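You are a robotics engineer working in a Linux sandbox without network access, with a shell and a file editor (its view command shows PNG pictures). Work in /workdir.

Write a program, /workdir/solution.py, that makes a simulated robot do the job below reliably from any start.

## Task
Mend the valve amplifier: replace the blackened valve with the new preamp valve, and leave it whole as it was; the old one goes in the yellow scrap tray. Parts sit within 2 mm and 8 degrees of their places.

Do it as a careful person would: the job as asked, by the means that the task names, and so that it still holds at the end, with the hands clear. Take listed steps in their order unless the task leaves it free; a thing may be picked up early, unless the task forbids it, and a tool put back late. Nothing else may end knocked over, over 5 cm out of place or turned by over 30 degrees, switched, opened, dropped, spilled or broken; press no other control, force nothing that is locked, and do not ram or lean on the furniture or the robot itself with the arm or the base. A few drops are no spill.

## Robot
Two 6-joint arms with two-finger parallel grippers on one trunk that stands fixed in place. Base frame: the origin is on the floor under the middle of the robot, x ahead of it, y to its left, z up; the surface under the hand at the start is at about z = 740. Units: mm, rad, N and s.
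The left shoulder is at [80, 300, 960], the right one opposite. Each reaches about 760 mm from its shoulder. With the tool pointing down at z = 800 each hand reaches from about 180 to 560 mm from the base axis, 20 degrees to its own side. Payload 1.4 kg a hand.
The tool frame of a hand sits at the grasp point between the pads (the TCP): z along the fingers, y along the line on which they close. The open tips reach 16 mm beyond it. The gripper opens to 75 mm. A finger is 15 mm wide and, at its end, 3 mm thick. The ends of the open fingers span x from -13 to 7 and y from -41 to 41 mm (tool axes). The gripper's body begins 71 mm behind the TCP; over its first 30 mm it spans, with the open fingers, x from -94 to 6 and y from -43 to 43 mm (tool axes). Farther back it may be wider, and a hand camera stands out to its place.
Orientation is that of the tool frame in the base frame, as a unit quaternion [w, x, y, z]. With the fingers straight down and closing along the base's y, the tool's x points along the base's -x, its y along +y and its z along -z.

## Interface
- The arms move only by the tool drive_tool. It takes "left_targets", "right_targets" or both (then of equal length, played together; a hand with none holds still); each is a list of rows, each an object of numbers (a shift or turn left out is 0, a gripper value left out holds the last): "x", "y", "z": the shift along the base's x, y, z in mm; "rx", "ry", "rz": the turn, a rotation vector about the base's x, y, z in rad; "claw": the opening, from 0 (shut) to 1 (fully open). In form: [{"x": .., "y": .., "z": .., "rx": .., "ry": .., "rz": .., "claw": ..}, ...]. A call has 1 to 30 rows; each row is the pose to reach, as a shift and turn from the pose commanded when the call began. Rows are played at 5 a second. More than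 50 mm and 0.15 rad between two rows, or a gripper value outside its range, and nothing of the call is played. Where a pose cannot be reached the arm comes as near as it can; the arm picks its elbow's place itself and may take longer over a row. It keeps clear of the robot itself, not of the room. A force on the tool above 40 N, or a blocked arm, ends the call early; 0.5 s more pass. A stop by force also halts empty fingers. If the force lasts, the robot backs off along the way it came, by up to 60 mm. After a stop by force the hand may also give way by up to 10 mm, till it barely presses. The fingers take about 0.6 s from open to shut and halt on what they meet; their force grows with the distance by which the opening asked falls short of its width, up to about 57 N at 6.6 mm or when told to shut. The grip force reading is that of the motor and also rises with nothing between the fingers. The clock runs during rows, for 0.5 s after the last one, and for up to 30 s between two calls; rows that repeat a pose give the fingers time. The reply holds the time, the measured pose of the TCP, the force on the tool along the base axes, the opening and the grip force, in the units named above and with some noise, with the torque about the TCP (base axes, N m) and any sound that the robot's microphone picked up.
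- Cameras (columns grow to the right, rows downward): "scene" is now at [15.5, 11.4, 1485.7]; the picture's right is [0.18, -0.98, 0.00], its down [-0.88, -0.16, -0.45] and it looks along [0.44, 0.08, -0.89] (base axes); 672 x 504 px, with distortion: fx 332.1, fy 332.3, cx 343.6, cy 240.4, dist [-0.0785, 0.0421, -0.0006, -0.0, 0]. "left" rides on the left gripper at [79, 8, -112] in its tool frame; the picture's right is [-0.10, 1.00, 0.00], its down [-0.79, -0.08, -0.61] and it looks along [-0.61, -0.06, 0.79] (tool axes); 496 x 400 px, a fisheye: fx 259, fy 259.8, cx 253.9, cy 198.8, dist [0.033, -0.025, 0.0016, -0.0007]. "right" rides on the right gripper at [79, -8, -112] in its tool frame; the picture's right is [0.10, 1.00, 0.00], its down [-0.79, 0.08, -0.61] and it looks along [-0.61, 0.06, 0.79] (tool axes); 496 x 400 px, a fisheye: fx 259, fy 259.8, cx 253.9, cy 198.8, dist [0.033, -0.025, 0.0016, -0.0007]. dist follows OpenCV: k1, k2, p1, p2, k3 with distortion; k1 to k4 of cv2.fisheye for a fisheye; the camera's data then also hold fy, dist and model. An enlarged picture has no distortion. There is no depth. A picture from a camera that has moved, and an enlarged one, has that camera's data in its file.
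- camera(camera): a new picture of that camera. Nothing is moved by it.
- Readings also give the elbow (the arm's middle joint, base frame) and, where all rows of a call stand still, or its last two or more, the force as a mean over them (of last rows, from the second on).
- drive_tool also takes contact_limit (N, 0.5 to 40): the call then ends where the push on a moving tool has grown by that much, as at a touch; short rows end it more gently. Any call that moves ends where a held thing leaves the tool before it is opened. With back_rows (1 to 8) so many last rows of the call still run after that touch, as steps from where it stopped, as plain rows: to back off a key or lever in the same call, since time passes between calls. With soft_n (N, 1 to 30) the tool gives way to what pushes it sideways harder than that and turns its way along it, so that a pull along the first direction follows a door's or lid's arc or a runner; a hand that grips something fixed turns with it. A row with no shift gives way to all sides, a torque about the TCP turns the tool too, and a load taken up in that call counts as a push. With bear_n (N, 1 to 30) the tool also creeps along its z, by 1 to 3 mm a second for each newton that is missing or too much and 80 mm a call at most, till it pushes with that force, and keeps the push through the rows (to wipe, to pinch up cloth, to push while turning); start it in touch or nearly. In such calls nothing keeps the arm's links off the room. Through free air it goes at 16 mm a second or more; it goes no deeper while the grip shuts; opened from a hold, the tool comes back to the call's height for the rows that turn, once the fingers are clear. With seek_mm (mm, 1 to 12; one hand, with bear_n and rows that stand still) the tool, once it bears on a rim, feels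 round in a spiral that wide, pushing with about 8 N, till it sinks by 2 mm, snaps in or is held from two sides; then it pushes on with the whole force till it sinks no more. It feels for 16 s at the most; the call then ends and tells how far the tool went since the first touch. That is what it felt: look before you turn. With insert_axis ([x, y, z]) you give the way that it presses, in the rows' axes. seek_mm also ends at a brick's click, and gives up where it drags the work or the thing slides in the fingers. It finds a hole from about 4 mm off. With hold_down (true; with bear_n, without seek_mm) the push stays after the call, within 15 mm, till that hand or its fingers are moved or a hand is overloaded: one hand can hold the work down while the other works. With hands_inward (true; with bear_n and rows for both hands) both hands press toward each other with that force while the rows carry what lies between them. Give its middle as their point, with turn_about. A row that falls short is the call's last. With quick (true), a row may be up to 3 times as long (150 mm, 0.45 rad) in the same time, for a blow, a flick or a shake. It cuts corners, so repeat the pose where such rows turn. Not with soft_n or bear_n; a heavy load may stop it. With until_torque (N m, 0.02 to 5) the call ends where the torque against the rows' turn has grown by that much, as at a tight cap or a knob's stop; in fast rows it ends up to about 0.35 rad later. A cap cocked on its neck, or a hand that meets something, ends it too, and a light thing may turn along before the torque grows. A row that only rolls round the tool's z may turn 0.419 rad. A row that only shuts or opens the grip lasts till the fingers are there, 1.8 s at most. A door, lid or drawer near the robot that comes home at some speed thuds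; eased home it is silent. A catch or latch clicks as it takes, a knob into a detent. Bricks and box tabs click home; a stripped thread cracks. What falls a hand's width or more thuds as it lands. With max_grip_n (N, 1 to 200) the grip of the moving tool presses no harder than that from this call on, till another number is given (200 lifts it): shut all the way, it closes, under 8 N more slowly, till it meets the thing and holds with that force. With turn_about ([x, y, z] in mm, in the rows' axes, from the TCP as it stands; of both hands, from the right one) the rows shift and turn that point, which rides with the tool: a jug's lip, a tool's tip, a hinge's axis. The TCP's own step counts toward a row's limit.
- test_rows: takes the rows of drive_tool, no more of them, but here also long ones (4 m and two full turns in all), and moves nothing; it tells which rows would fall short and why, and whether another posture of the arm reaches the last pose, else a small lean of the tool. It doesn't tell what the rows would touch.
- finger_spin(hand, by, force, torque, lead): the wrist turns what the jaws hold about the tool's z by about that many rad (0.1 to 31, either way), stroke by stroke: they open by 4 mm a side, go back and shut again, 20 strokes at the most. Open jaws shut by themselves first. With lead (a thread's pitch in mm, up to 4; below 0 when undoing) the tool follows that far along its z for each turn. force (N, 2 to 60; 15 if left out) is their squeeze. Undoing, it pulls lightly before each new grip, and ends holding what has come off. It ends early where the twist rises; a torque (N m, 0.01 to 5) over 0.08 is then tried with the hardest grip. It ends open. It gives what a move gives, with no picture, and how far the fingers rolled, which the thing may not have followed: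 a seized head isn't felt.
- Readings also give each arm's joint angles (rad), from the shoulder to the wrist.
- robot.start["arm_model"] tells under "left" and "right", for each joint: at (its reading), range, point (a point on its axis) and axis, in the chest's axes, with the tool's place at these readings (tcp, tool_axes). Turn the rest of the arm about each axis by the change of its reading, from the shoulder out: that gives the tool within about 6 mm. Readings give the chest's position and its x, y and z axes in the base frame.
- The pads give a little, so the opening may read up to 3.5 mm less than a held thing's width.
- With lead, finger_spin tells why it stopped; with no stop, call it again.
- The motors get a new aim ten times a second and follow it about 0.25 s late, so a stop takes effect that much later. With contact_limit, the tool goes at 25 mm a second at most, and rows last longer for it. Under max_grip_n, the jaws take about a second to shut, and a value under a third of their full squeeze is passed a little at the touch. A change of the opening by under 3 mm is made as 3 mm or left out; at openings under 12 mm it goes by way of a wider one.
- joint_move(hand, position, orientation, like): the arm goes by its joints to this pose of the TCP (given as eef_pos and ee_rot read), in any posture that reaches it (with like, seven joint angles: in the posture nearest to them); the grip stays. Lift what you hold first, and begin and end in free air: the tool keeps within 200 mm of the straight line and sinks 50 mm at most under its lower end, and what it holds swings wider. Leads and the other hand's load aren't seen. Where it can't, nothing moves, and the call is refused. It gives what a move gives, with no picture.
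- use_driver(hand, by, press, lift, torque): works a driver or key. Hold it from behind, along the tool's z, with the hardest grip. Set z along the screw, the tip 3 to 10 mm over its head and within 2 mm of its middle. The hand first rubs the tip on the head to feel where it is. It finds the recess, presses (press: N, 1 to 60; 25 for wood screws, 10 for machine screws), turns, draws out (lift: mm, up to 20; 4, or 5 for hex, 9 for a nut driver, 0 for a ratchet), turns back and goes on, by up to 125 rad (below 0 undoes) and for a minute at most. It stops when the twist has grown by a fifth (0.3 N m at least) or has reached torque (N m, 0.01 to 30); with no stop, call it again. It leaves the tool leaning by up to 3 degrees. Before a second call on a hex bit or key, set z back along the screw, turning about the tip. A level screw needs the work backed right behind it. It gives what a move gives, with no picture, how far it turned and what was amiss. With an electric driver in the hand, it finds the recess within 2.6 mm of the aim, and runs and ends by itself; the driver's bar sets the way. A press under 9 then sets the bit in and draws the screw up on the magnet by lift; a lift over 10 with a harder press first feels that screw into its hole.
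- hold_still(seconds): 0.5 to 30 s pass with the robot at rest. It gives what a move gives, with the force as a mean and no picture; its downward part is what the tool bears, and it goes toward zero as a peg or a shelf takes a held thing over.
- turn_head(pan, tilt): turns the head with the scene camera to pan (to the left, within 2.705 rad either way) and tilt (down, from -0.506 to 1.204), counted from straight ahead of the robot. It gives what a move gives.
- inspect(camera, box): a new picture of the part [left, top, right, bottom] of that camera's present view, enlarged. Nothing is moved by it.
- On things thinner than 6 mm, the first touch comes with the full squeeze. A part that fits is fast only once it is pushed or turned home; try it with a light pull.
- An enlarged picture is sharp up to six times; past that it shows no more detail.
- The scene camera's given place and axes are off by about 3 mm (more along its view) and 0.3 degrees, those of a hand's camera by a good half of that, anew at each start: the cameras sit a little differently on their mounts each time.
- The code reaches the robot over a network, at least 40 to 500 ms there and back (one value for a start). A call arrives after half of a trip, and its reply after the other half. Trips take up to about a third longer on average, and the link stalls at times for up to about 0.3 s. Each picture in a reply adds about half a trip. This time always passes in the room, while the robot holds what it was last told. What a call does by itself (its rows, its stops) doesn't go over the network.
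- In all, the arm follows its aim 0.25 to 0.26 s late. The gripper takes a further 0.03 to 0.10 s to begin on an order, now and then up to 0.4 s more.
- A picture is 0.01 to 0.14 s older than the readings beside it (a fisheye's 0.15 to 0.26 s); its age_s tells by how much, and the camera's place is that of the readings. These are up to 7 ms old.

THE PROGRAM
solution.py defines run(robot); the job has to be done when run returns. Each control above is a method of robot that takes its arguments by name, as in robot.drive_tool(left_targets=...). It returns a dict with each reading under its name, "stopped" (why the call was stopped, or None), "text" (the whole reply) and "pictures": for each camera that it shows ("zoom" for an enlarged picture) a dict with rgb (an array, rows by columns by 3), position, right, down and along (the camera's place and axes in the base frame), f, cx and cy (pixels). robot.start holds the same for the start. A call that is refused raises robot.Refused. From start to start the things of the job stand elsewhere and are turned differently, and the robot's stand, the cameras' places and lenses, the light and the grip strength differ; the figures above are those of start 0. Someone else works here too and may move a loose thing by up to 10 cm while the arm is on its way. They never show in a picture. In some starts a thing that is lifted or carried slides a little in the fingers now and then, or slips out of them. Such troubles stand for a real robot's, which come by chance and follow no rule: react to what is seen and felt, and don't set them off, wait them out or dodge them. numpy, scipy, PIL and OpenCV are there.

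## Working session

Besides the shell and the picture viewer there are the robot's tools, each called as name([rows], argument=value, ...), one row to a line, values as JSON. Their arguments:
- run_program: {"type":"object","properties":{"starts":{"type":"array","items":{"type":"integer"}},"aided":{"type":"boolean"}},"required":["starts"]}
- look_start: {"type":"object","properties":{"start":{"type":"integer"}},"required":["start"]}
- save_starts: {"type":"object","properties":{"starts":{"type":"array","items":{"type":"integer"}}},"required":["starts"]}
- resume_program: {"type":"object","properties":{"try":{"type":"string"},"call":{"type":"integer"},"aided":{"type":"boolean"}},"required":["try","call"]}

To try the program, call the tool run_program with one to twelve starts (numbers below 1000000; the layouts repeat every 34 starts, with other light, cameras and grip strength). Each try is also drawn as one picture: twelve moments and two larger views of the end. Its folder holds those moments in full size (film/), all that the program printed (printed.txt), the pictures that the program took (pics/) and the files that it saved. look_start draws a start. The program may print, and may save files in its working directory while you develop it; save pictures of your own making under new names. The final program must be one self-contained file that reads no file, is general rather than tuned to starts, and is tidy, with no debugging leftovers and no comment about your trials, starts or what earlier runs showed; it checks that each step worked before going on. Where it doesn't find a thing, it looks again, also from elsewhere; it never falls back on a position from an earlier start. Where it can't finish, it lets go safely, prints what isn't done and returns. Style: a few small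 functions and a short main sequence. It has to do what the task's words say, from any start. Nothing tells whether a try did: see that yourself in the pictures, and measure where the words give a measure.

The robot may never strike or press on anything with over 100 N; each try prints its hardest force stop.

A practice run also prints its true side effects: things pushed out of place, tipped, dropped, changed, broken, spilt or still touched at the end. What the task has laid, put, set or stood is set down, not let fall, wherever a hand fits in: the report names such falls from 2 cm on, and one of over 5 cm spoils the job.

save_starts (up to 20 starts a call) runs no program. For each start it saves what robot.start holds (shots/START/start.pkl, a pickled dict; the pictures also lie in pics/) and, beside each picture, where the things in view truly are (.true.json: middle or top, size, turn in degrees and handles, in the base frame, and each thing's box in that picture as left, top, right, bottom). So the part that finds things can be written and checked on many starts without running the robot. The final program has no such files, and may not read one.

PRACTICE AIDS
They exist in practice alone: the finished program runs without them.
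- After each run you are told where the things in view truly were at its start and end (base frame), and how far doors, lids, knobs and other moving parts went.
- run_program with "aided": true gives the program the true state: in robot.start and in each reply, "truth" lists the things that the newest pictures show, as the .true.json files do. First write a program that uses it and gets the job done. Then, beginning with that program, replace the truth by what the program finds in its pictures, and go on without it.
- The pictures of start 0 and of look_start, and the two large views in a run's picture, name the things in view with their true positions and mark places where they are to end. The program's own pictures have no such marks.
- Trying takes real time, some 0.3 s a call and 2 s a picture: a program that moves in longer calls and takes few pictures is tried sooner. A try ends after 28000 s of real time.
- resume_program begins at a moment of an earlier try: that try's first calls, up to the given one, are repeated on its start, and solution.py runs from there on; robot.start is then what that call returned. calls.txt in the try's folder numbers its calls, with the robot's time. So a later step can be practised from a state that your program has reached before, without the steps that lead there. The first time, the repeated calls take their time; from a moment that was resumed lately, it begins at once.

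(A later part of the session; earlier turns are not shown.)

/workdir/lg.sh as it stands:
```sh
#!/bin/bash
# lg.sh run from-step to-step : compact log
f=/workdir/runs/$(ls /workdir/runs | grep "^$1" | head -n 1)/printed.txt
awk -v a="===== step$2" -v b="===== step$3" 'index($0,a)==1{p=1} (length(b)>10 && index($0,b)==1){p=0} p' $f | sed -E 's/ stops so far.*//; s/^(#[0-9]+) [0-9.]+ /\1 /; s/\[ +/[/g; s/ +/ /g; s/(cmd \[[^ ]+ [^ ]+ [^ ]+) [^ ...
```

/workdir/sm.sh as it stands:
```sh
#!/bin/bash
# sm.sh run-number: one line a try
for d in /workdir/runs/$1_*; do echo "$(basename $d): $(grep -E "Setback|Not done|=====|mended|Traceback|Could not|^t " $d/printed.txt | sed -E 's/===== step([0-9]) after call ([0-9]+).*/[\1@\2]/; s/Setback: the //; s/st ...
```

run_program(starts=[39,2,6,8,12,3,9,17,48,49,50,51], aided=true)

```text
start 39: the program ran to its end; ended at 441 s after 279 calls; force stops 0; side effects: none; picture: runs/022_start39/film.png
truly, at the start (base frame, mm): valve cage middle [427.0, 80.0, 861.0], turned -90.0 degrees; preamp valve middle [477.0, 309.0, 784.0], turned -57.0 degrees; power valve middle [427.0, 80.0, 833.0], turned -90.0 degrees; rectifier valve middle [427.0, 10.0, 829.0], turned -90.0 degrees; shield can middle [427.0, 150.0, 835.0], turned -90.0 degrees; yellow scrap tray top [487.0, -216.0, 744.0], turned -80.0 degrees; valve stand middle [477.0, 309.0, 752.0], turned -57.0 degrees; yellow scrap tray middle [487.0, -216.0, 755.0], turned -80.0 degrees; valve amplifier middle [450.0, 80.0, 800.0], turned -90.0 degrees; leaflet middle [706.0, 43.0, 873.0], turned -79.0 degrees
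truly, at the end (base frame, mm): valve cage middle [427.0, 79.0, 861.0], turned -90.0 degrees; power valve middle [427.0, 80.0, 833.0], turned -90.0 degrees; rectifier valve middle [427.0, 10.0, 829.0], turned -90.0 degrees; shield can middle [427.0, 150.0, 835.0], turned -92.0 degrees; blackened valve middle [494.0, -211.0, 760.0], turned -76.0 degrees; yellow scrap tray top [487.0, -216.0, 744.0], turned -80.0 degrees; valve stand middle [478.0, 309.0, 752.0], turned -57.0 degrees; yellow scrap tray middle [487.0, -216.0, 755.0], turned -80.0 degrees; valve amplifier middle [450.0, 80.0, 800.0], turned -90.0 degrees

start 2: the program ran to its end; ended at 472 s after 298 calls; force stops 0; side effects: none; picture: runs/022_start2/film.png
truly, at the start (base frame, mm): valve cage middle [477.0, 30.0, 861.0], turned -90.0 degrees; preamp valve middle [528.0, 276.0, 784.0], turned -94.0 degrees; power valve middle [477.0, 30.0, 833.0], turned -90.0 degrees; rectifier valve middle [477.0, -40.0, 829.0], turned -90.0 degrees; shield can middle [477.0, 100.0, 835.0], turned -90.0 degrees; yellow scrap tray top [561.0, -259.0, 744.0], turned -61.0 degrees; valve stand middle [528.0, 276.0, 752.0], turned -94.0 degrees; yellow scrap tray middle [561.0, -259.0, 755.0], turned -61.0 degrees; valve amplifier middle [500.0, 30.0, 800.0], turned -90.0 degrees
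truly, at the end (base frame, mm): valve cage middle [478.0, 29.0, 861.0], turned -90.0 degrees; power valve middle [477.0, 30.0, 833.0], turned -90.0 degrees; rectifier valve middle [477.0, -40.0, 829.0], turned -90.0 degrees; shield can middle [477.0, 100.0, 835.0], turned -91.0 degrees; blackened valve middle [562.0, -251.0, 760.0], turned -80.0 degrees; yellow scrap tray top [561.0, -259.0, 744.0], turned -61.0 degrees; valve stand middle [528.0, 276.0, 752.0], turned -94.0 degrees; yellow scrap tray middle [561.0, -259.0, 755.0], turned -61.0 degrees

start 6: the program ran to its end; ended at 396 s after 288 calls; force stops 0; side effects: none; picture: runs/022_start6/film.png
truly, at the start (base frame, mm): valve cage middle [377.0, -20.0, 861.0], turned -90.0 degrees; preamp valve middle [423.0, 214.0, 784.0], turned -85.0 degrees; power valve middle [377.0, -20.0, 833.0], turned -90.0 degrees; rectifier valve middle [377.0, -90.0, 829.0], turned -90.0 degrees; shield can middle [377.0, 50.0, 835.0], turned -90.0 degrees; yellow scrap tray top [440.0, -287.0, 744.0], turned -97.0 degrees; yellow scrap tray middle [440.0, -287.0, 755.0], turned -97.0 degrees; valve stand middle [423.0, 214.0, 752.0], turned -85.0 degrees; valve amplifier middle [400.0, -20.0, 800.0], turned -90.0 degrees; leaflet middle [648.0, -113.0, 873.0], turned -98.0 degrees
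truly, at the end (base frame, mm): valve cage middle [377.0, -20.0, 861.0], turned -90.0 degrees; power valve middle [377.0, -20.0, 833.0], turned -90.0 degrees; rectifier valve middle [377.0, -90.0, 829.0], turned -90.0 degrees; shield can middle [377.0, 50.0, 835.0], turned -92.0 degrees; blackened valve middle [440.0, -287.0, 760.0], turned -81.0 degrees; yellow scrap tray top [440.0, -287.0, 744.0], turned -97.0 degrees; yellow scrap tray middle [440.0, -287.0, 755.0], turned -97.0 degrees; valve stand middle [423.0, 213.0, 752.0], turned -85.0 degrees; valve amplifier middle [400.0, -20.0, 800.0], turned -90.0 degrees

start 8: the program ran to its end; ended at 458 s after 296 calls; force stops 0; side effects: none; picture: runs/022_start8/film.png
truly, at the start (base frame, mm): valve cage middle [377.0, 30.0, 861.0], turned -90.0 degrees; preamp valve middle [425.0, 276.0, 784.0], turned -96.0 degrees; power valve middle [377.0, 30.0, 833.0], turned -90.0 degrees; rectifier valve middle [377.0, -40.0, 829.0], turned -90.0 degrees; shield can middle [377.0, 100.0, 835.0], turned -90.0 degrees; yellow scrap tray top [442.0, -253.0, 744.0], turned -93.0 degrees; valve stand middle [425.0, 276.0, 752.0], turned -96.0 degrees; yellow scrap tray middle [442.0, -253.0, 755.0], turned -93.0 degrees; valve amplifier middle [400.0, 30.0, 800.0], turned -90.0 degrees; leaflet middle [667.0, 29.0, 873.0], turned -80.0 degrees
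truly, at the end (base frame, mm): valve cage middle [377.0, 29.0, 861.0], turned -90.0 degrees; power valve middle [377.0, 30.0, 833.0], turned -90.0 degrees; rectifier valve middle [377.0, -40.0, 829.0], turned -90.0 degrees; shield can middle [377.0, 100.0, 835.0], turned -94.0 degrees; blackened valve middle [448.0, -250.0, 760.0], turned -80.0 degrees; yellow scrap tray top [442.0, -253.0, 744.0], turned -93.0 degrees; valve stand middle [425.0, 276.0, 752.0], turned -96.0 degrees; yellow scrap tray middle [442.0, -253.0, 755.0], turned -93.0 degrees; valve amplifier middle [400.0, 30.0, 800.0], turned -90.0 degrees

start 12: the program ran to its end; ended at 424 s after 288 calls; force stops 0; side effects: none; picture: runs/022_start12/film.png
truly, at the start (base frame, mm): valve cage middle [377.0, 30.0, 861.0], turned -90.0 degrees; preamp valve middle [423.0, 269.0, 784.0], turned -87.0 degrees; power valve middle [377.0, 30.0, 833.0], turned -90.0 degrees; rectifier valve middle [377.0, -40.0, 829.0], turned -90.0 degrees; shield can middle [377.0, 100.0, 835.0], turned -90.0 degrees; yellow scrap tray top [444.0, -244.0, 744.0], turned -80.0 degrees; valve stand middle [423.0, 269.0, 752.0], turned -87.0 degrees; yellow scrap tray middle [444.0, -244.0, 755.0], turned -80.0 degrees; valve amplifier middle [400.0, 30.0, 800.0], turned -90.0 degrees; leaflet middle [642.0, 49.0, 873.0], turned -86.0 degrees
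truly, at the end (base frame, mm): valve cage middle [377.0, 30.0, 861.0], turned -90.0 degrees; power valve middle [377.0, 30.0, 833.0], turned -90.0 degrees; rectifier valve middle [377.0, -40.0, 829.0], turned -90.0 degrees; shield can middle [377.0, 100.0, 835.0], turned -95.0 degrees; blackened valve middle [448.0, -244.0, 760.0], turned -80.0 degrees; yellow scrap tray top [444.0, -244.0, 744.0], turned -80.0 degrees; valve stand middle [423.0, 269.0, 752.0], turned -87.0 degrees; yellow scrap tray middle [444.0, -244.0, 755.0], turned -80.0 degrees; valve amplifier middle [400.0, 30.0, 800.0], turned -90.0 degrees

start 3: the program ran to its end; ended at 472 s after 282 calls; force stops 0; side effects: none; picture: runs/022_start3/film.png
truly, at the start (base frame, mm): valve cage middle [377.0, 30.0, 861.0], turned -90.0 degrees; preamp valve middle [430.0, 260.0, 784.0], turned -90.0 degrees; power valve middle [377.0, 30.0, 833.0], turned -90.0 degrees; shield can middle [377.0, 100.0, 835.0], turned -90.0 degrees; yellow scrap tray top [446.0, -227.0, 744.0], turned -105.0 degrees; valve stand middle [430.0, 260.0, 752.0], turned -90.0 degrees; yellow scrap tray middle [446.0, -227.0, 755.0], turned -105.0 degrees; valve amplifier middle [400.0, 30.0, 800.0], turned -90.0 degrees; leaflet middle [679.0, 27.0, 873.0], turned -104.0 degrees
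truly, at the end (base frame, mm): valve cage middle [377.0, 29.0, 861.0], turned -90.0 degrees; power valve middle [377.0, 30.0, 833.0], turned -90.0 degrees; rectifier valve middle [377.0, -40.0, 829.0], turned -90.0 degrees; shield can middle [377.0, 100.0, 835.0], turned -93.0 degrees; blackened valve middle [447.0, -226.0, 760.0], turned -80.0 degrees; yellow scrap tray top [446.0, -227.0, 744.0], turned -105.0 degrees; valve stand middle [430.0, 260.0, 752.0], turned -90.0 degrees; yellow scrap tray middle [446.0, -227.0, 755.0], turned -105.0 degrees; valve amplifier middle [400.0, 30.0, 800.0], turned -90.0 degrees

start 9: the program ran to its end; ended at 431 s after 302 calls; force stops 0; side effects: none; picture: runs/022_start9/film.png
truly, at the start (base frame, mm): valve cage middle [427.0, -20.0, 861.0], turned -90.0 degrees; preamp valve middle [480.0, 210.0, 784.0], turned -90.0 degrees; power valve middle [427.0, -20.0, 833.0], turned -90.0 degrees; rectifier valve middle [427.0, -90.0, 829.0], turned -90.0 degrees; shield can middle [427.0, 50.0, 835.0], turned -90.0 degrees; yellow scrap tray top [484.0, -270.0, 744.0], turned -75.0 degrees; yellow scrap tray middle [484.0, -270.0, 755.0], turned -75.0 degrees; valve stand middle [480.0, 210.0, 752.0], turned -90.0 degrees; valve amplifier middle [450.0, -20.0, 800.0], turned -90.0 degrees; leaflet middle [736.0, -40.0, 873.0], turned -78.0 degrees
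truly, at the end (base frame, mm): valve cage middle [427.0, -20.0, 861.0], turned -90.0 degrees; power valve middle [427.0, -20.0, 833.0], turned -90.0 degrees; rectifier valve middle [427.0, -90.0, 829.0], turned -90.0 degrees; shield can middle [427.0, 50.0, 835.0], turned -92.0 degrees; blackened valve middle [491.0, -261.0, 759.0], turned -77.0 degrees; yellow scrap tray top [484.0, -270.0, 744.0], turned -75.0 degrees; yellow scrap tray middle [484.0, -270.0, 755.0], turned -75.0 degrees; valve stand middle [481.0, 209.0, 752.0], turned -90.0 degrees

start 17: the program ran to its end; ended at 446 s after 282 calls; force stops 0; side effects: none; picture: runs/022_start17/film.png
truly, at the start (base frame, mm): valve cage middle [427.0, 30.0, 861.0], turned -90.0 degrees; preamp valve middle [478.0, 303.0, 784.0], turned -91.0 degrees; power valve middle [427.0, 30.0, 833.0], turned -90.0 degrees; rectifier valve middle [427.0, -40.0, 829.0], turned -90.0 degrees; shield can middle [427.0, 100.0, 835.0], turned -90.0 degrees; yellow scrap tray top [513.0, -267.0, 744.0], turned -90.0 degrees; valve stand middle [478.0, 303.0, 752.0], turned -91.0 degrees; yellow scrap tray middle [513.0, -267.0, 755.0], turned -90.0 degrees; valve amplifier middle [450.0, 30.0, 800.0], turned -90.0 degrees; leaflet middle [724.0, -51.0, 873.0], turned -103.0 degrees
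truly, at the end (base frame, mm): valve cage middle [427.0, 29.0, 861.0], turned -90.0 degrees; power valve middle [427.0, 30.0, 833.0], turned -90.0 degrees; rectifier valve middle [427.0, -40.0, 829.0], turned -90.0 degrees; shield can middle [427.0, 100.0, 835.0], turned -95.0 degrees; blackened valve middle [519.0, -267.0, 760.0], turned -78.0 degrees; yellow scrap tray top [513.0, -267.0, 744.0], turned -90.0 degrees; valve stand middle [478.0, 302.0, 752.0], turned -91.0 degrees; yellow scrap tray middle [513.0, -267.0, 755.0], turned -90.0 degrees; valve amplifier middle [450.0, 30.0, 800.0], turned -90.0 degrees

start 48: the program ran to its end; ended at 557 s after 312 calls; force stops 0; side effects: none; picture: runs/022_start48/film.png
truly, at the start (base frame, mm): valve cage middle [427.0, 30.0, 861.0], turned -90.0 degrees; preamp valve middle [477.0, 279.0, 784.0], turned -87.0 degrees; power valve middle [427.0, 30.0, 833.0], turned -90.0 degrees; rectifier valve middle [427.0, -40.0, 829.0], turned -90.0 degrees; shield can middle [427.0, 100.0, 835.0], turned -90.0 degrees; yellow scrap tray top [488.0, -266.0, 744.0], turned -91.0 degrees; valve stand middle [477.0, 279.0, 752.0], turned -87.0 degrees; yellow scrap tray middle [488.0, -266.0, 755.0], turned -91.0 degrees; valve amplifier middle [450.0, 30.0, 800.0], turned -90.0 degrees; leaflet middle [740.0, 5.0, 873.0], turned -74.0 degrees
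truly, at the end (base frame, mm): valve cage middle [427.0, 29.0, 861.0], turned -90.0 degrees; power valve middle [427.0, 30.0, 833.0], turned -90.0 degrees; rectifier valve middle [427.0, -40.0, 829.0], turned -90.0 degrees; shield can middle [427.0, 100.0, 835.0], turned -93.0 degrees; blackened valve middle [486.0, -274.0, 759.0], turned -84.0 degrees; yellow scrap tray top [488.0, -266.0, 744.0], turned -91.0 degrees; valve stand middle [477.0, 278.0, 752.0], turned -87.0 degrees; yellow scrap tray middle [488.0, -266.0, 755.0], turned -91.0 degrees

start 49: the program ran to its end; ended at 404 s after 274 calls; force stops 0; side effects: none; picture: runs/022_start49/film.png
truly, at the start (base frame, mm): valve cage middle [377.0, 130.0, 861.0], turned -90.0 degrees; preamp valve middle [423.0, 379.0, 784.0], turned -102.0 degrees; power valve middle [377.0, 130.0, 833.0], turned -90.0 degrees; rectifier valve middle [377.0, 60.0, 829.0], turned -90.0 degrees; shield can middle [377.0, 200.0, 835.0], turned -90.0 degrees; yellow scrap tray top [467.0, -150.0, 744.0], turned -115.0 degrees; valve stand middle [423.0, 379.0, 752.0], turned -102.0 degrees; valve amplifier middle [400.0, 130.0, 800.0], turned -90.0 degrees; yellow scrap tray middle [467.0, -150.0, 755.0], turned -115.0 degrees; leaflet middle [674.0, 203.0, 873.0], turned -84.0 degrees
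truly, at the end (base frame, mm): valve cage middle [377.0, 130.0, 861.0], turned -90.0 degrees; power valve middle [377.0, 130.0, 833.0], turned -90.0 degrees; rectifier valve middle [377.0, 60.0, 829.0], turned -90.0 degrees; shield can middle [377.0, 200.0, 835.0], turned -94.0 degrees; blackened valve middle [477.0, -146.0, 760.0], turned -80.0 degrees; yellow scrap tray top [467.0, -150.0, 744.0], turned -115.0 degrees; valve stand middle [423.0, 379.0, 752.0], turned -102.0 degrees; valve amplifier middle [400.0, 130.0, 800.0], turned -90.0 degrees; yellow scrap tray middle [467.0, -150.0, 755.0], turned -115.0 degrees

start 50: the program ran to its end; ended at 399 s after 275 calls; force stops 0; side effects: none; picture: runs/022_start50/film.png
truly, at the start (base frame, mm): valve cage middle [377.0, 80.0, 861.0], turned -90.0 degrees; preamp valve middle [425.0, 318.0, 784.0], turned -88.0 degrees; power valve middle [377.0, 80.0, 833.0], turned -90.0 degrees; rectifier valve middle [377.0, 10.0, 829.0], turned -90.0 degrees; shield can middle [377.0, 150.0, 835.0], turned -90.0 degrees; yellow scrap tray top [436.0, -211.0, 744.0], turned -87.0 degrees; valve stand middle [425.0, 318.0, 752.0], turned -88.0 degrees; yellow scrap tray middle [436.0, -211.0, 755.0], turned -87.0 degrees; valve amplifier middle [400.0, 80.0, 800.0], turned -90.0 degrees; leaflet middle [648.0, 39.0, 873.0], turned -80.0 degrees
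truly, at the end (base frame, mm): valve cage middle [377.0, 79.0, 861.0], turned -90.0 degrees; power valve middle [377.0, 80.0, 833.0], turned -90.0 degrees; rectifier valve middle [377.0, 10.0, 829.0], turned -90.0 degrees; shield can middle [377.0, 150.0, 835.0], turned -94.0 degrees; blackened valve middle [443.0, -210.0, 760.0], turned -78.0 degrees; yellow scrap tray top [436.0, -211.0, 744.0], turned -87.0 degrees; valve stand middle [425.0, 318.0, 752.0], turned -88.0 degrees; yellow scrap tray middle [436.0, -211.0, 755.0], turned -87.0 degrees; valve amplifier middle [400.0, 80.0, 800.0], turned -90.0 degrees

start 51: the program ran to its end; ended at 534 s after 294 calls; force stops 0; side effects: none; picture: runs/022_start51/film.png
truly, at the start (base frame, mm): valve cage middle [427.0, 30.0, 861.0], turned -90.0 degrees; preamp valve middle [478.0, 303.0, 784.0], turned -91.0 degrees; power valve middle [427.0, 30.0, 833.0], turned -90.0 degrees; rectifier valve middle [427.0, -40.0, 829.0], turned -90.0 degrees; shield can middle [427.0, 100.0, 835.0], turned -90.0 degrees; yellow scrap tray top [513.0, -267.0, 744.0], turned -90.0 degrees; valve stand middle [478.0, 303.0, 752.0], turned -91.0 degrees; yellow scrap tray middle [513.0, -267.0, 755.0], turned -90.0 degrees; valve amplifier middle [450.0, 30.0, 800.0], turned -90.0 degrees; leaflet middle [724.0, -51.0, 873.0], turned -103.0 degrees
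truly, at the end (base frame, mm): valve cage middle [427.0, 30.0, 861.0], turned -90.0 degrees; power valve middle [427.0, 30.0, 833.0], turned -90.0 degrees; rectifier valve middle [427.0, -40.0, 829.0], turned -90.0 degrees; shield can middle [427.0, 100.0, 835.0], turned -96.0 degrees; blackened valve middle [523.0, -271.0, 760.0], turned -78.0 degrees; yellow scrap tray top [513.0, -267.0, 744.0], turned -90.0 degrees; valve stand middle [478.0, 303.0, 752.0], turned -91.0 degrees; yellow scrap tray middle [513.0, -267.0, 755.0], turned -90.0 degrees
```

```bash
cd /workdir && ./sm.sh 022
```

```text
022_start12: [0@0] [1@50] [2@91] [3@130] [4@178] shield can is not to be seen where it was looked for. [5@242] The amplifier is mended. t None cpu 48 
022_start17: [0@0] [1@54] [2@94] [3@131] [4@177] [5@236] The amplifier is mended. t None cpu 40 
022_start2: [0@0] [1@54] [2@95] [3@132] [4@181] [5@244] The amplifier is mended. t None cpu 40 
022_start3: [0@0] [1@49] [2@94] [3@129] [4@174] [5@231] The amplifier is mended. t None cpu 39 
022_start39: [0@0] [1@49] [2@89] [3@128] [4@175] [5@231] The amplifier is mended. t None cpu 41 
022_start48: [0@0] [1@52] [2@97] right hand's camera does not make out the amplifier. [3@149] [4@198] [5@257] The amplifier is mended. t None cpu 52 
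022_start49: [0@0] [1@47] [2@90] [3@130] [4@173] [5@229] The amplifier is mended. t None cpu 40 
022_start50: [0@0] [1@49] [2@87] [3@127] [4@172] [5@230] The amplifier is mended. t None cpu 45 
022_start51: [0@0] [1@50] [2@94] [3@135] [4@181] shield can is not to be seen where it was looked for. [5@249] The amplifier is mended. t None cpu 57 
022_start6: [0@0] [1@51] [2@93] [3@129] [4@187] [5@245] The amplifier is mended. t None cpu 45 
022_start8: [0@0] [1@47] [2@89] [3@126] [4@173] shield can is not to be seen where it was looked for. [5@240] The amplifier is mended. t None cpu 57 
022_start9: [0@0] [1@50] shield can bears on something above the table. shield can bears on something above the table. [2@109] [3@148] [4@194] [5@253] The amplifier is mended. t None cpu 54 
```

```bash
cd /workdir && ./lg.sh 022_start48 2 3 | grep -E "fit|Setback|fetch" | cut -c1-170 | head -n 32; ./lg.sh 022_start9 1 2 | cut -c1-170 | grep -v "anchor" | sed -n '12,60p'; for s in 12 51 8; do ./lg.sh 022_start$s 4 5 | grep "truth.*shield" | head -n 2 | cut -c1-150; done
```

```text
 fit30 survey<survey [428.4 33.1 798.2 0. 0. 0. ] d [-0. -0. 0. 0. 0. -0.] share 0.85 n 432
 fit31 best<find<find<find_tray<is_in_tray [491.5 -261.6 737.4 0. 0. -1.6] d [12.9 5.3 1.1 0. 0. 28.4] share 0.98 n 118
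#101 r move<travel<fetch [411.9 13.9 953.6] cmd [140.9 431.7 -2.6] short [-3.5 -0.9 -3.6] F [-3.6 -3.9 -0.3] w 44.1 0.1
#102 r move<travel<fetch [405.3 10.7 935.5] cmd [-3.5 -0.9 -15.4] short [3.1 2.3 2.7] F [-0.6 -2.2 0.1] w 44.1 0.1
 fit32 anchor<see<fetch [432.7 36.3 812.5 -0.6 -3.8 1.8] d [4.4 3.3 14.2 -0.6 -3.8 1.7] share 0.83 n 300
#104 r move<rise<travel<fetch [410.6 9.1 947.1] cmd [0. 0. 27.4] short [-2.3 -2.2 2.9] F [0.8 -0.1 -2.2] w 44.1 0.1
#105 r move<travel<fetch [425.7 101.6 951.1] cmd [17.7 94. 2.9] short [2.6 1.5 -1.1] F [0.1 0.2 2. ] w 44.1 0.0
#106 r move<travel<fetch [427.5 102.5 904.7] cmd [2.6 1.5 -47.8] short [0.8 0.6 -1.4] F [-0.3 -1. 1.2] w 44.1 0.0
 fit33 anchor<see<fetch [426. 36.9 798.6 1.5 1.4 -0.2] d [-2.4 3.8 0.3 1.5 1.4 -0.3] share 0.41 n 98
 fit34 anchor<see<fetch [425.9 36.8 798.6 1.5 1.5 -0.2] d [-2.4 3.8 0.4 1.5 1.5 -0.2] share 0.42 n 100
 fit35 anchor<see<fetch [425.1 36.3 799.3 1.5 1.9 0.2] d [-3.3 3.2 1. 1.5 1.9 0.1] share 0.40 n 99
Setback: the right hand's camera does not make out the amplifier.
 fit36 best<find<find<survey<survey [427.1 34.6 800. 0. 0. -0. ] d [-2.9 -25.4 -2. 0. 0. 18. ] share 0.82 n 369
 fit37 survey<survey [427.9 33.4 797.8 0. 0. 0. ] d [0.8 -1.2 -2.2 0. 0. 0.1] share 0.87 n 433
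 fit38 best<find<find<find_tray<is_in_tray [490.8 -261.3 736.5 0. 0. -1.8] d [7.8 10.2 0.7 0. 0. 28.2] share 0.98 n 118
#113 r move<travel<fetch [408.4 16.8 951. ] cmd [137.3 436.4 -2.4] short [-0.5 -3.3 -1.] F [-2.9 -3.6 -1.9] w 44.1 0.1
#114 r move<travel<fetch [406.9 11.3 938.1] cmd [-0.5 -3.3 -13.2] short [1. 2.2 -0.3] F [0.8 0.6 1.5] w 44.1 0.2
 fit39 anchor<see<fetch [428.9 32. 799. 0. -0. -0.4] d [1. -1.4 1.2 0. -0. -0.4] share 0.79 n 278
#116 r move<rise<travel<fetch [407.3 14.3 947.4] cmd [0. 0. 13.1] short [-1.2 -1.7 2.6] F [0.1 -0.4 -2.1] w 44.1 0.1
#117 r move<travel<fetch [425.8 101.6 950.6] cmd [20.5 89.2 2.6] short [2. 1.9 -0.6] F [-2.5 -3.7 -0.8] w 44.1 0.1
#118 r move<travel<fetch [429.2 105.2 913.3] cmd [2. 1.9 -40.8] short [-1.4 -1.7 -3.5] F [-0.3 0.2 1.9] w 44.1 0.1
 fit40 anchor<see<fetch [420.6 36. 801.7 0.6 -0.1 -1.8] d [-7.3 2.5 3.9 0.6 -0.1 -1.9] share 0.64 n 118
#120 r move<settle<fetch [427.5 104.2 906.1] cmd [-6.6 -0.6 1.1] short [0.3 -0.8 3.7] F [1.4 0.8 -1.5] w 44.1 0.0
#121 r move<settle<fetch [427.8 103.8 910.3] cmd [0.3 -0.8 3.7] short [0. -0.4 -0.5] F [1. 0.6 -2.2] w 44.1 0.1
#122 r move<settle<fetch [426.7 101.9 877.5] cmd [0. -0.4 -35.5] short [1.1 1.5 -2.7] F [-0.9 0.5 1.3] w 44.1 0.1
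 fit41 anchor<see<fetch [427.6 33.5 797.9 -0. 0.3 0.4] d [-0.3 0.1 0.1 -0. 0.3 0.3] share 0.68 n 157
#124 r move<settle<fetch [428.8 102.1 875.1] cmd [0.8 1.6 -2.5] short [-1. 1.3 -0.3] F [-3.7 -3.2 0.8] w 44.1 0.0
#125 r move<settle<fetch [428. 103.2 843.4] cmd [-1. 1.3 -32.3] short [-0.2 0.2 -0.6] F [0.3 0.7 1.7] w 44.1 0.0
#126 r set_opening<fetch [428.1 104.2 843.3] cmd [0. 0. 0.] short [-0.1 -1. 0.1] F [0.1 1.8 2.8] w 28.1 28.1
#127 r move<fetch [428.8 104.8 846.4] cmd [0. 0. 8.] short [-0.7 -0.6 4.9] F [0.5 2.1 -2.3] w 28.1 27.8 heard: pop
#128 r move<fetch [426.6 104.1 859. ] cmd [-0.7 -0.6 12.9] short [1.5 0.1 0.3] F [0.3 0.7 -2.2] w 28.1 28.1
#129 r move<fetch [428.9 104.2 874.6] cmd [1.5 0.1 14.3] short [-0.8 0. -1.3] F [1.1 1.4 -2.5] w 28.1 27.6
#64 l move<fetch [425.5 50.5 846.6] cmd [-0.4 0.1 12.1] short [0.1 0.4 0.6] F [0.5 0.6 -3.2] w 40.5 26.5
#65 l move<fetch [427.4 50.6 861.5] cmd [0.1 0.4 14.6] short [-1.8 0.3 -0.3] F [0. -0.2 -2.9] w 40.5 27.1
#66 l move<rise<carry<put_aside [427.8 49.7 917.9] cmd [0. 0. 56.4] short [-0.4 0.9 -0.] F [0. 0.2 -2.2] w 40.5 26.7
 truth shield [429, 48, 921] 0 0
 fit18 see_load<carry<put_aside [428.9 47.5 882.2 -0.3 -0.1 0.3] d [-1.1 -1.1 0.4 0. 0.1 -0. ] share 0.61 n 150
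 fit19 best<see_load<carry<put_aside [428.9 47.5 882.2 -0.2 -0. 0.4] d [4.8 -2.7 0.9 -1.3 -9.9 0. ] share 0.61 n 150
#68 l move<travel<carry<put_aside [342. 272. 920.2] cmd [-87.7 220. 0.5] short [0.6 -2.5 -2.9] F [3.3 0.1 0.3] w 40.5 26.3
 truth shield [346, 283, 924] -70 2
 fit23 see_load<carry<put_aside [340.6 271.6 885.7 -0.2 0.4 -69. ] d [1.1 -1.2 0.1 -0.2 -0. 0. ] share 0.80 n 110
 fit24 best<see_load<carry<put_aside [340.6 271.3 885.7 -0.3 0.3 -68.9] d [-3.2 5.1 1. 9.1 3.2 -0. ] share 0.82 n 113
#70 l move<settle<carry<put_aside [338.6 269.1 840.8] cmd [-0.5 -1.4 -81.5] short [2.9 1.5 -2.1] F [0.9 0.7 1.4] w 40.5 26.4
#71 l move<settle<carry<put_aside [340.2 270.5 837.4] cmd [2.9 1.5 -2.1] short [1.3 0.1 1.3] F [-2.7 -0.8 -0.1] w 40.5 26.2
 truth shield [344, 281, 842] -71 2
 fit27 see_load<carry<put_aside [355.4 290.1 825.2 3.4 6.9 -73.9] d [0.2 -0.2 -0. -0.1 0.1 0. ] share 0.85 n 113
 fit28 best<see_load<carry<put_aside [355.6 289.5 825. 3.3 6.5 -73.7] d [-3.4 10.8 0.6 19. 4.3 -0.4] share 0.91 n 120
#73 l move<settle<carry<put_aside [343.2 271. 793.6] cmd [-17. -16.1 -66.7] short [-2. -0.4 -0.8] F [-0.1 0.5 2. ] w 40.5 26.1
#74 l lower<set_down<put_aside [343.2 269.3 790.8] cmd [-0.8 -0.2 -3.] short [-0.8 1.5 -0.2] F [-0.4 -0.2 7.5] w 40.5 26.2
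#75 l lower<set_down<put_aside [344.1 268.3 789. ] cmd [-0.8 0.5 -3.] short [-1.7 1.5 -1.2] F [0.4 0.9 13.7] w 40.1 28.3
Setback: the shield can bears on something above the table.
#76 l move<rise<carry<put_aside [341.6 268.7 913.1] cmd [0. 0. 128.7] short [2.5 -0.4 4.6] F [0. 0. -1.4] w 40.1 27.5
 truth shield [327, 263, 896] -68 2
 fit32 see_load<carry<put_aside [339.9 270.5 879.8 3.4 4.3 -69.9] d [-1. 2.7 1.3 5.7 1.7 0. ] share 0.90 n 104
 fit33 best<see_load<carry<put_aside [339.7 271. 879.9 3.5 4.5 -69.6] d [0.8 -9.5 0.8 -13.9 -2.8 0.1] share 0.92 n 104
#78 l move<travel<carry<put_aside [341.8 274.8 917.3] cmd [-0.4 2.5 2.9] short [-0.6 -3.6 -1.3] F [3.1 0.3 -0.4] w 40.1 28.4
 truth shield [327, 269, 900] -68 4
 fit37 see_load<carry<put_aside [340.9 274.3 883.7 0.9 0.7 -69.4] d [0. 0.1 -0.2 0.1 -0.1 -0. ] share 0.91 n 109
 fit38 best<see_load<carry<put_aside [341. 274. 883.7 0.8 0.6 -69.3] d [-3.9 7.8 1.2 14.8 5. 0. ] share 0.91 n 109
#80 l move<settle<carry<put_aside [338.9 271.3 839.3] cmd [-0.6 -3.6 -79.5] short [2.3 -0.1 -1.5] F [0.8 -0.7 1.6] w 40.1 28.1
#81 l move<settle<carry<put_aside [342.1 270.8 837.3] cmd [2.3 -0.1 -1.5] short [-0.9 0.4 0.5] F [-1.5 0.1 1.4] w 40.1 28.2
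 truth shield [327, 266, 821] -68 5
 fit40 see_load<carry<put_aside [339.8 273.1 800.4 0.6 -0.8 -70.1] d [0.1 -0.3 -0.1 -0.1 -0. 0. ] share 0.85 n 96
 fit41 best<see_load<carry<put_aside [339.9 272.6 800.3 0.5 -0.9 -70.1] d [-3.7 7.5 12.9 14.8 4.8 0.2] share 0.85 n 97
#83 l move<settle<carry<put_aside [340.5 271.7 791.1] cmd [1. -2.9 -42.1] short [0.5 -0.2 0.8] F [-1.9 1.1 1.5] w 40.1 28.6
#84 l lower<set_down<put_aside [341.4 271.6 788.7] cmd [0.2 -0.1 -3.] short [-0.7 0. -0.6] F [-0.7 1.4 1.5] w 40.1 28.2
#85 l lower<set_down<put_aside [341.8 270.7 787.2] cmd [-0.1 -0. -3.] short [-0.5 0.9 -1.5] F [-0.7 1.6 7.3] w 40.1 27.5
#86 l lower<set_down<put_aside [342.1 268.8 785.4] cmd [-0.3 0.3 -3.] short [-0.6 2.2 -1.2] F [-0.3 2.5 12.2] w 40.1 27.6
Setback: the shield can bears on something above the table.
#87 l move<rise<carry<put_aside [343.1 268.9 912.5] cmd [0. 0. 131.2] short [-1. -0.1 4.1] F [-0.6 -0.4 -2.3] w 40.1 27.3
 truth shield [330, 260, 899] -69 2
 fit45 see_load<carry<put_aside [342.5 268.2 879.3 3.7 3.1 -69.8] d [-0.2 0.9 0.4 4.9 1. 0.1] share 0.78 n 97
 fit46 best<see_load<carry<put_aside [342.7 268. 879.2 3.8 3.1 -69.6] d [1. -9.5 13.7 -9. -2. -0.1] share 0.87 n 101
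#89 l move<travel<carry<put_aside [341.6 276. 916.3] cmd [-2.4 4.5 3.3] short [-0.9 -2.6 -0.5] F [1.3 0.3 0.5] w 40.1 27.5
 truth shield [328, 267, 903] -69 3
 fit50 see_load<carry<put_aside [340.7 274.9 883.6 0.9 0.8 -69.4] d [-0.5 1.6 0.4 0.2 0. -0. ] share 0.89 n 109
 fit51 best<see_load<carry<put_aside [340.5 275.3 883.6 0.9 0.9 -69.1] d [0.3 -7. 2.8 -8.9 -2. -0. ] share 0.84 n 105
#91 l move<settle<carry<put_aside [337.7 271.7 837.9] cmd [-0.5 -4.1 -79.4] short [3.4 0.2 -1.] F [-0.4 0.5 1.4] w 40.1 27.3
#92 l move<settle<carry<put_aside [340.1 272. 836. ] cmd [3.4 0.2 -1.] short [1. -0.1 0.9] F [-3.3 -1. 0.7] w 40.1 27.3
 truth shield [327, 264, 822] -69 4
 fit53 see_load<carry<put_aside [339.1 272.6 799.4 -0.9 -0.2 -70.3] d [0.7 -1.6 -0.6 -0.2 -0.1 0. ] share 0.65 n 84
 truth shield [242, 322, 773] -72 0
 truth shield [238, 321, 911] -74 0
 truth shield [348, 406, 773] -79 0
 truth shield [348, 409, 910] -76 0
 truth shield [329, 393, 773] -71 0
 truth shield [327, 394, 914] -73 0
```

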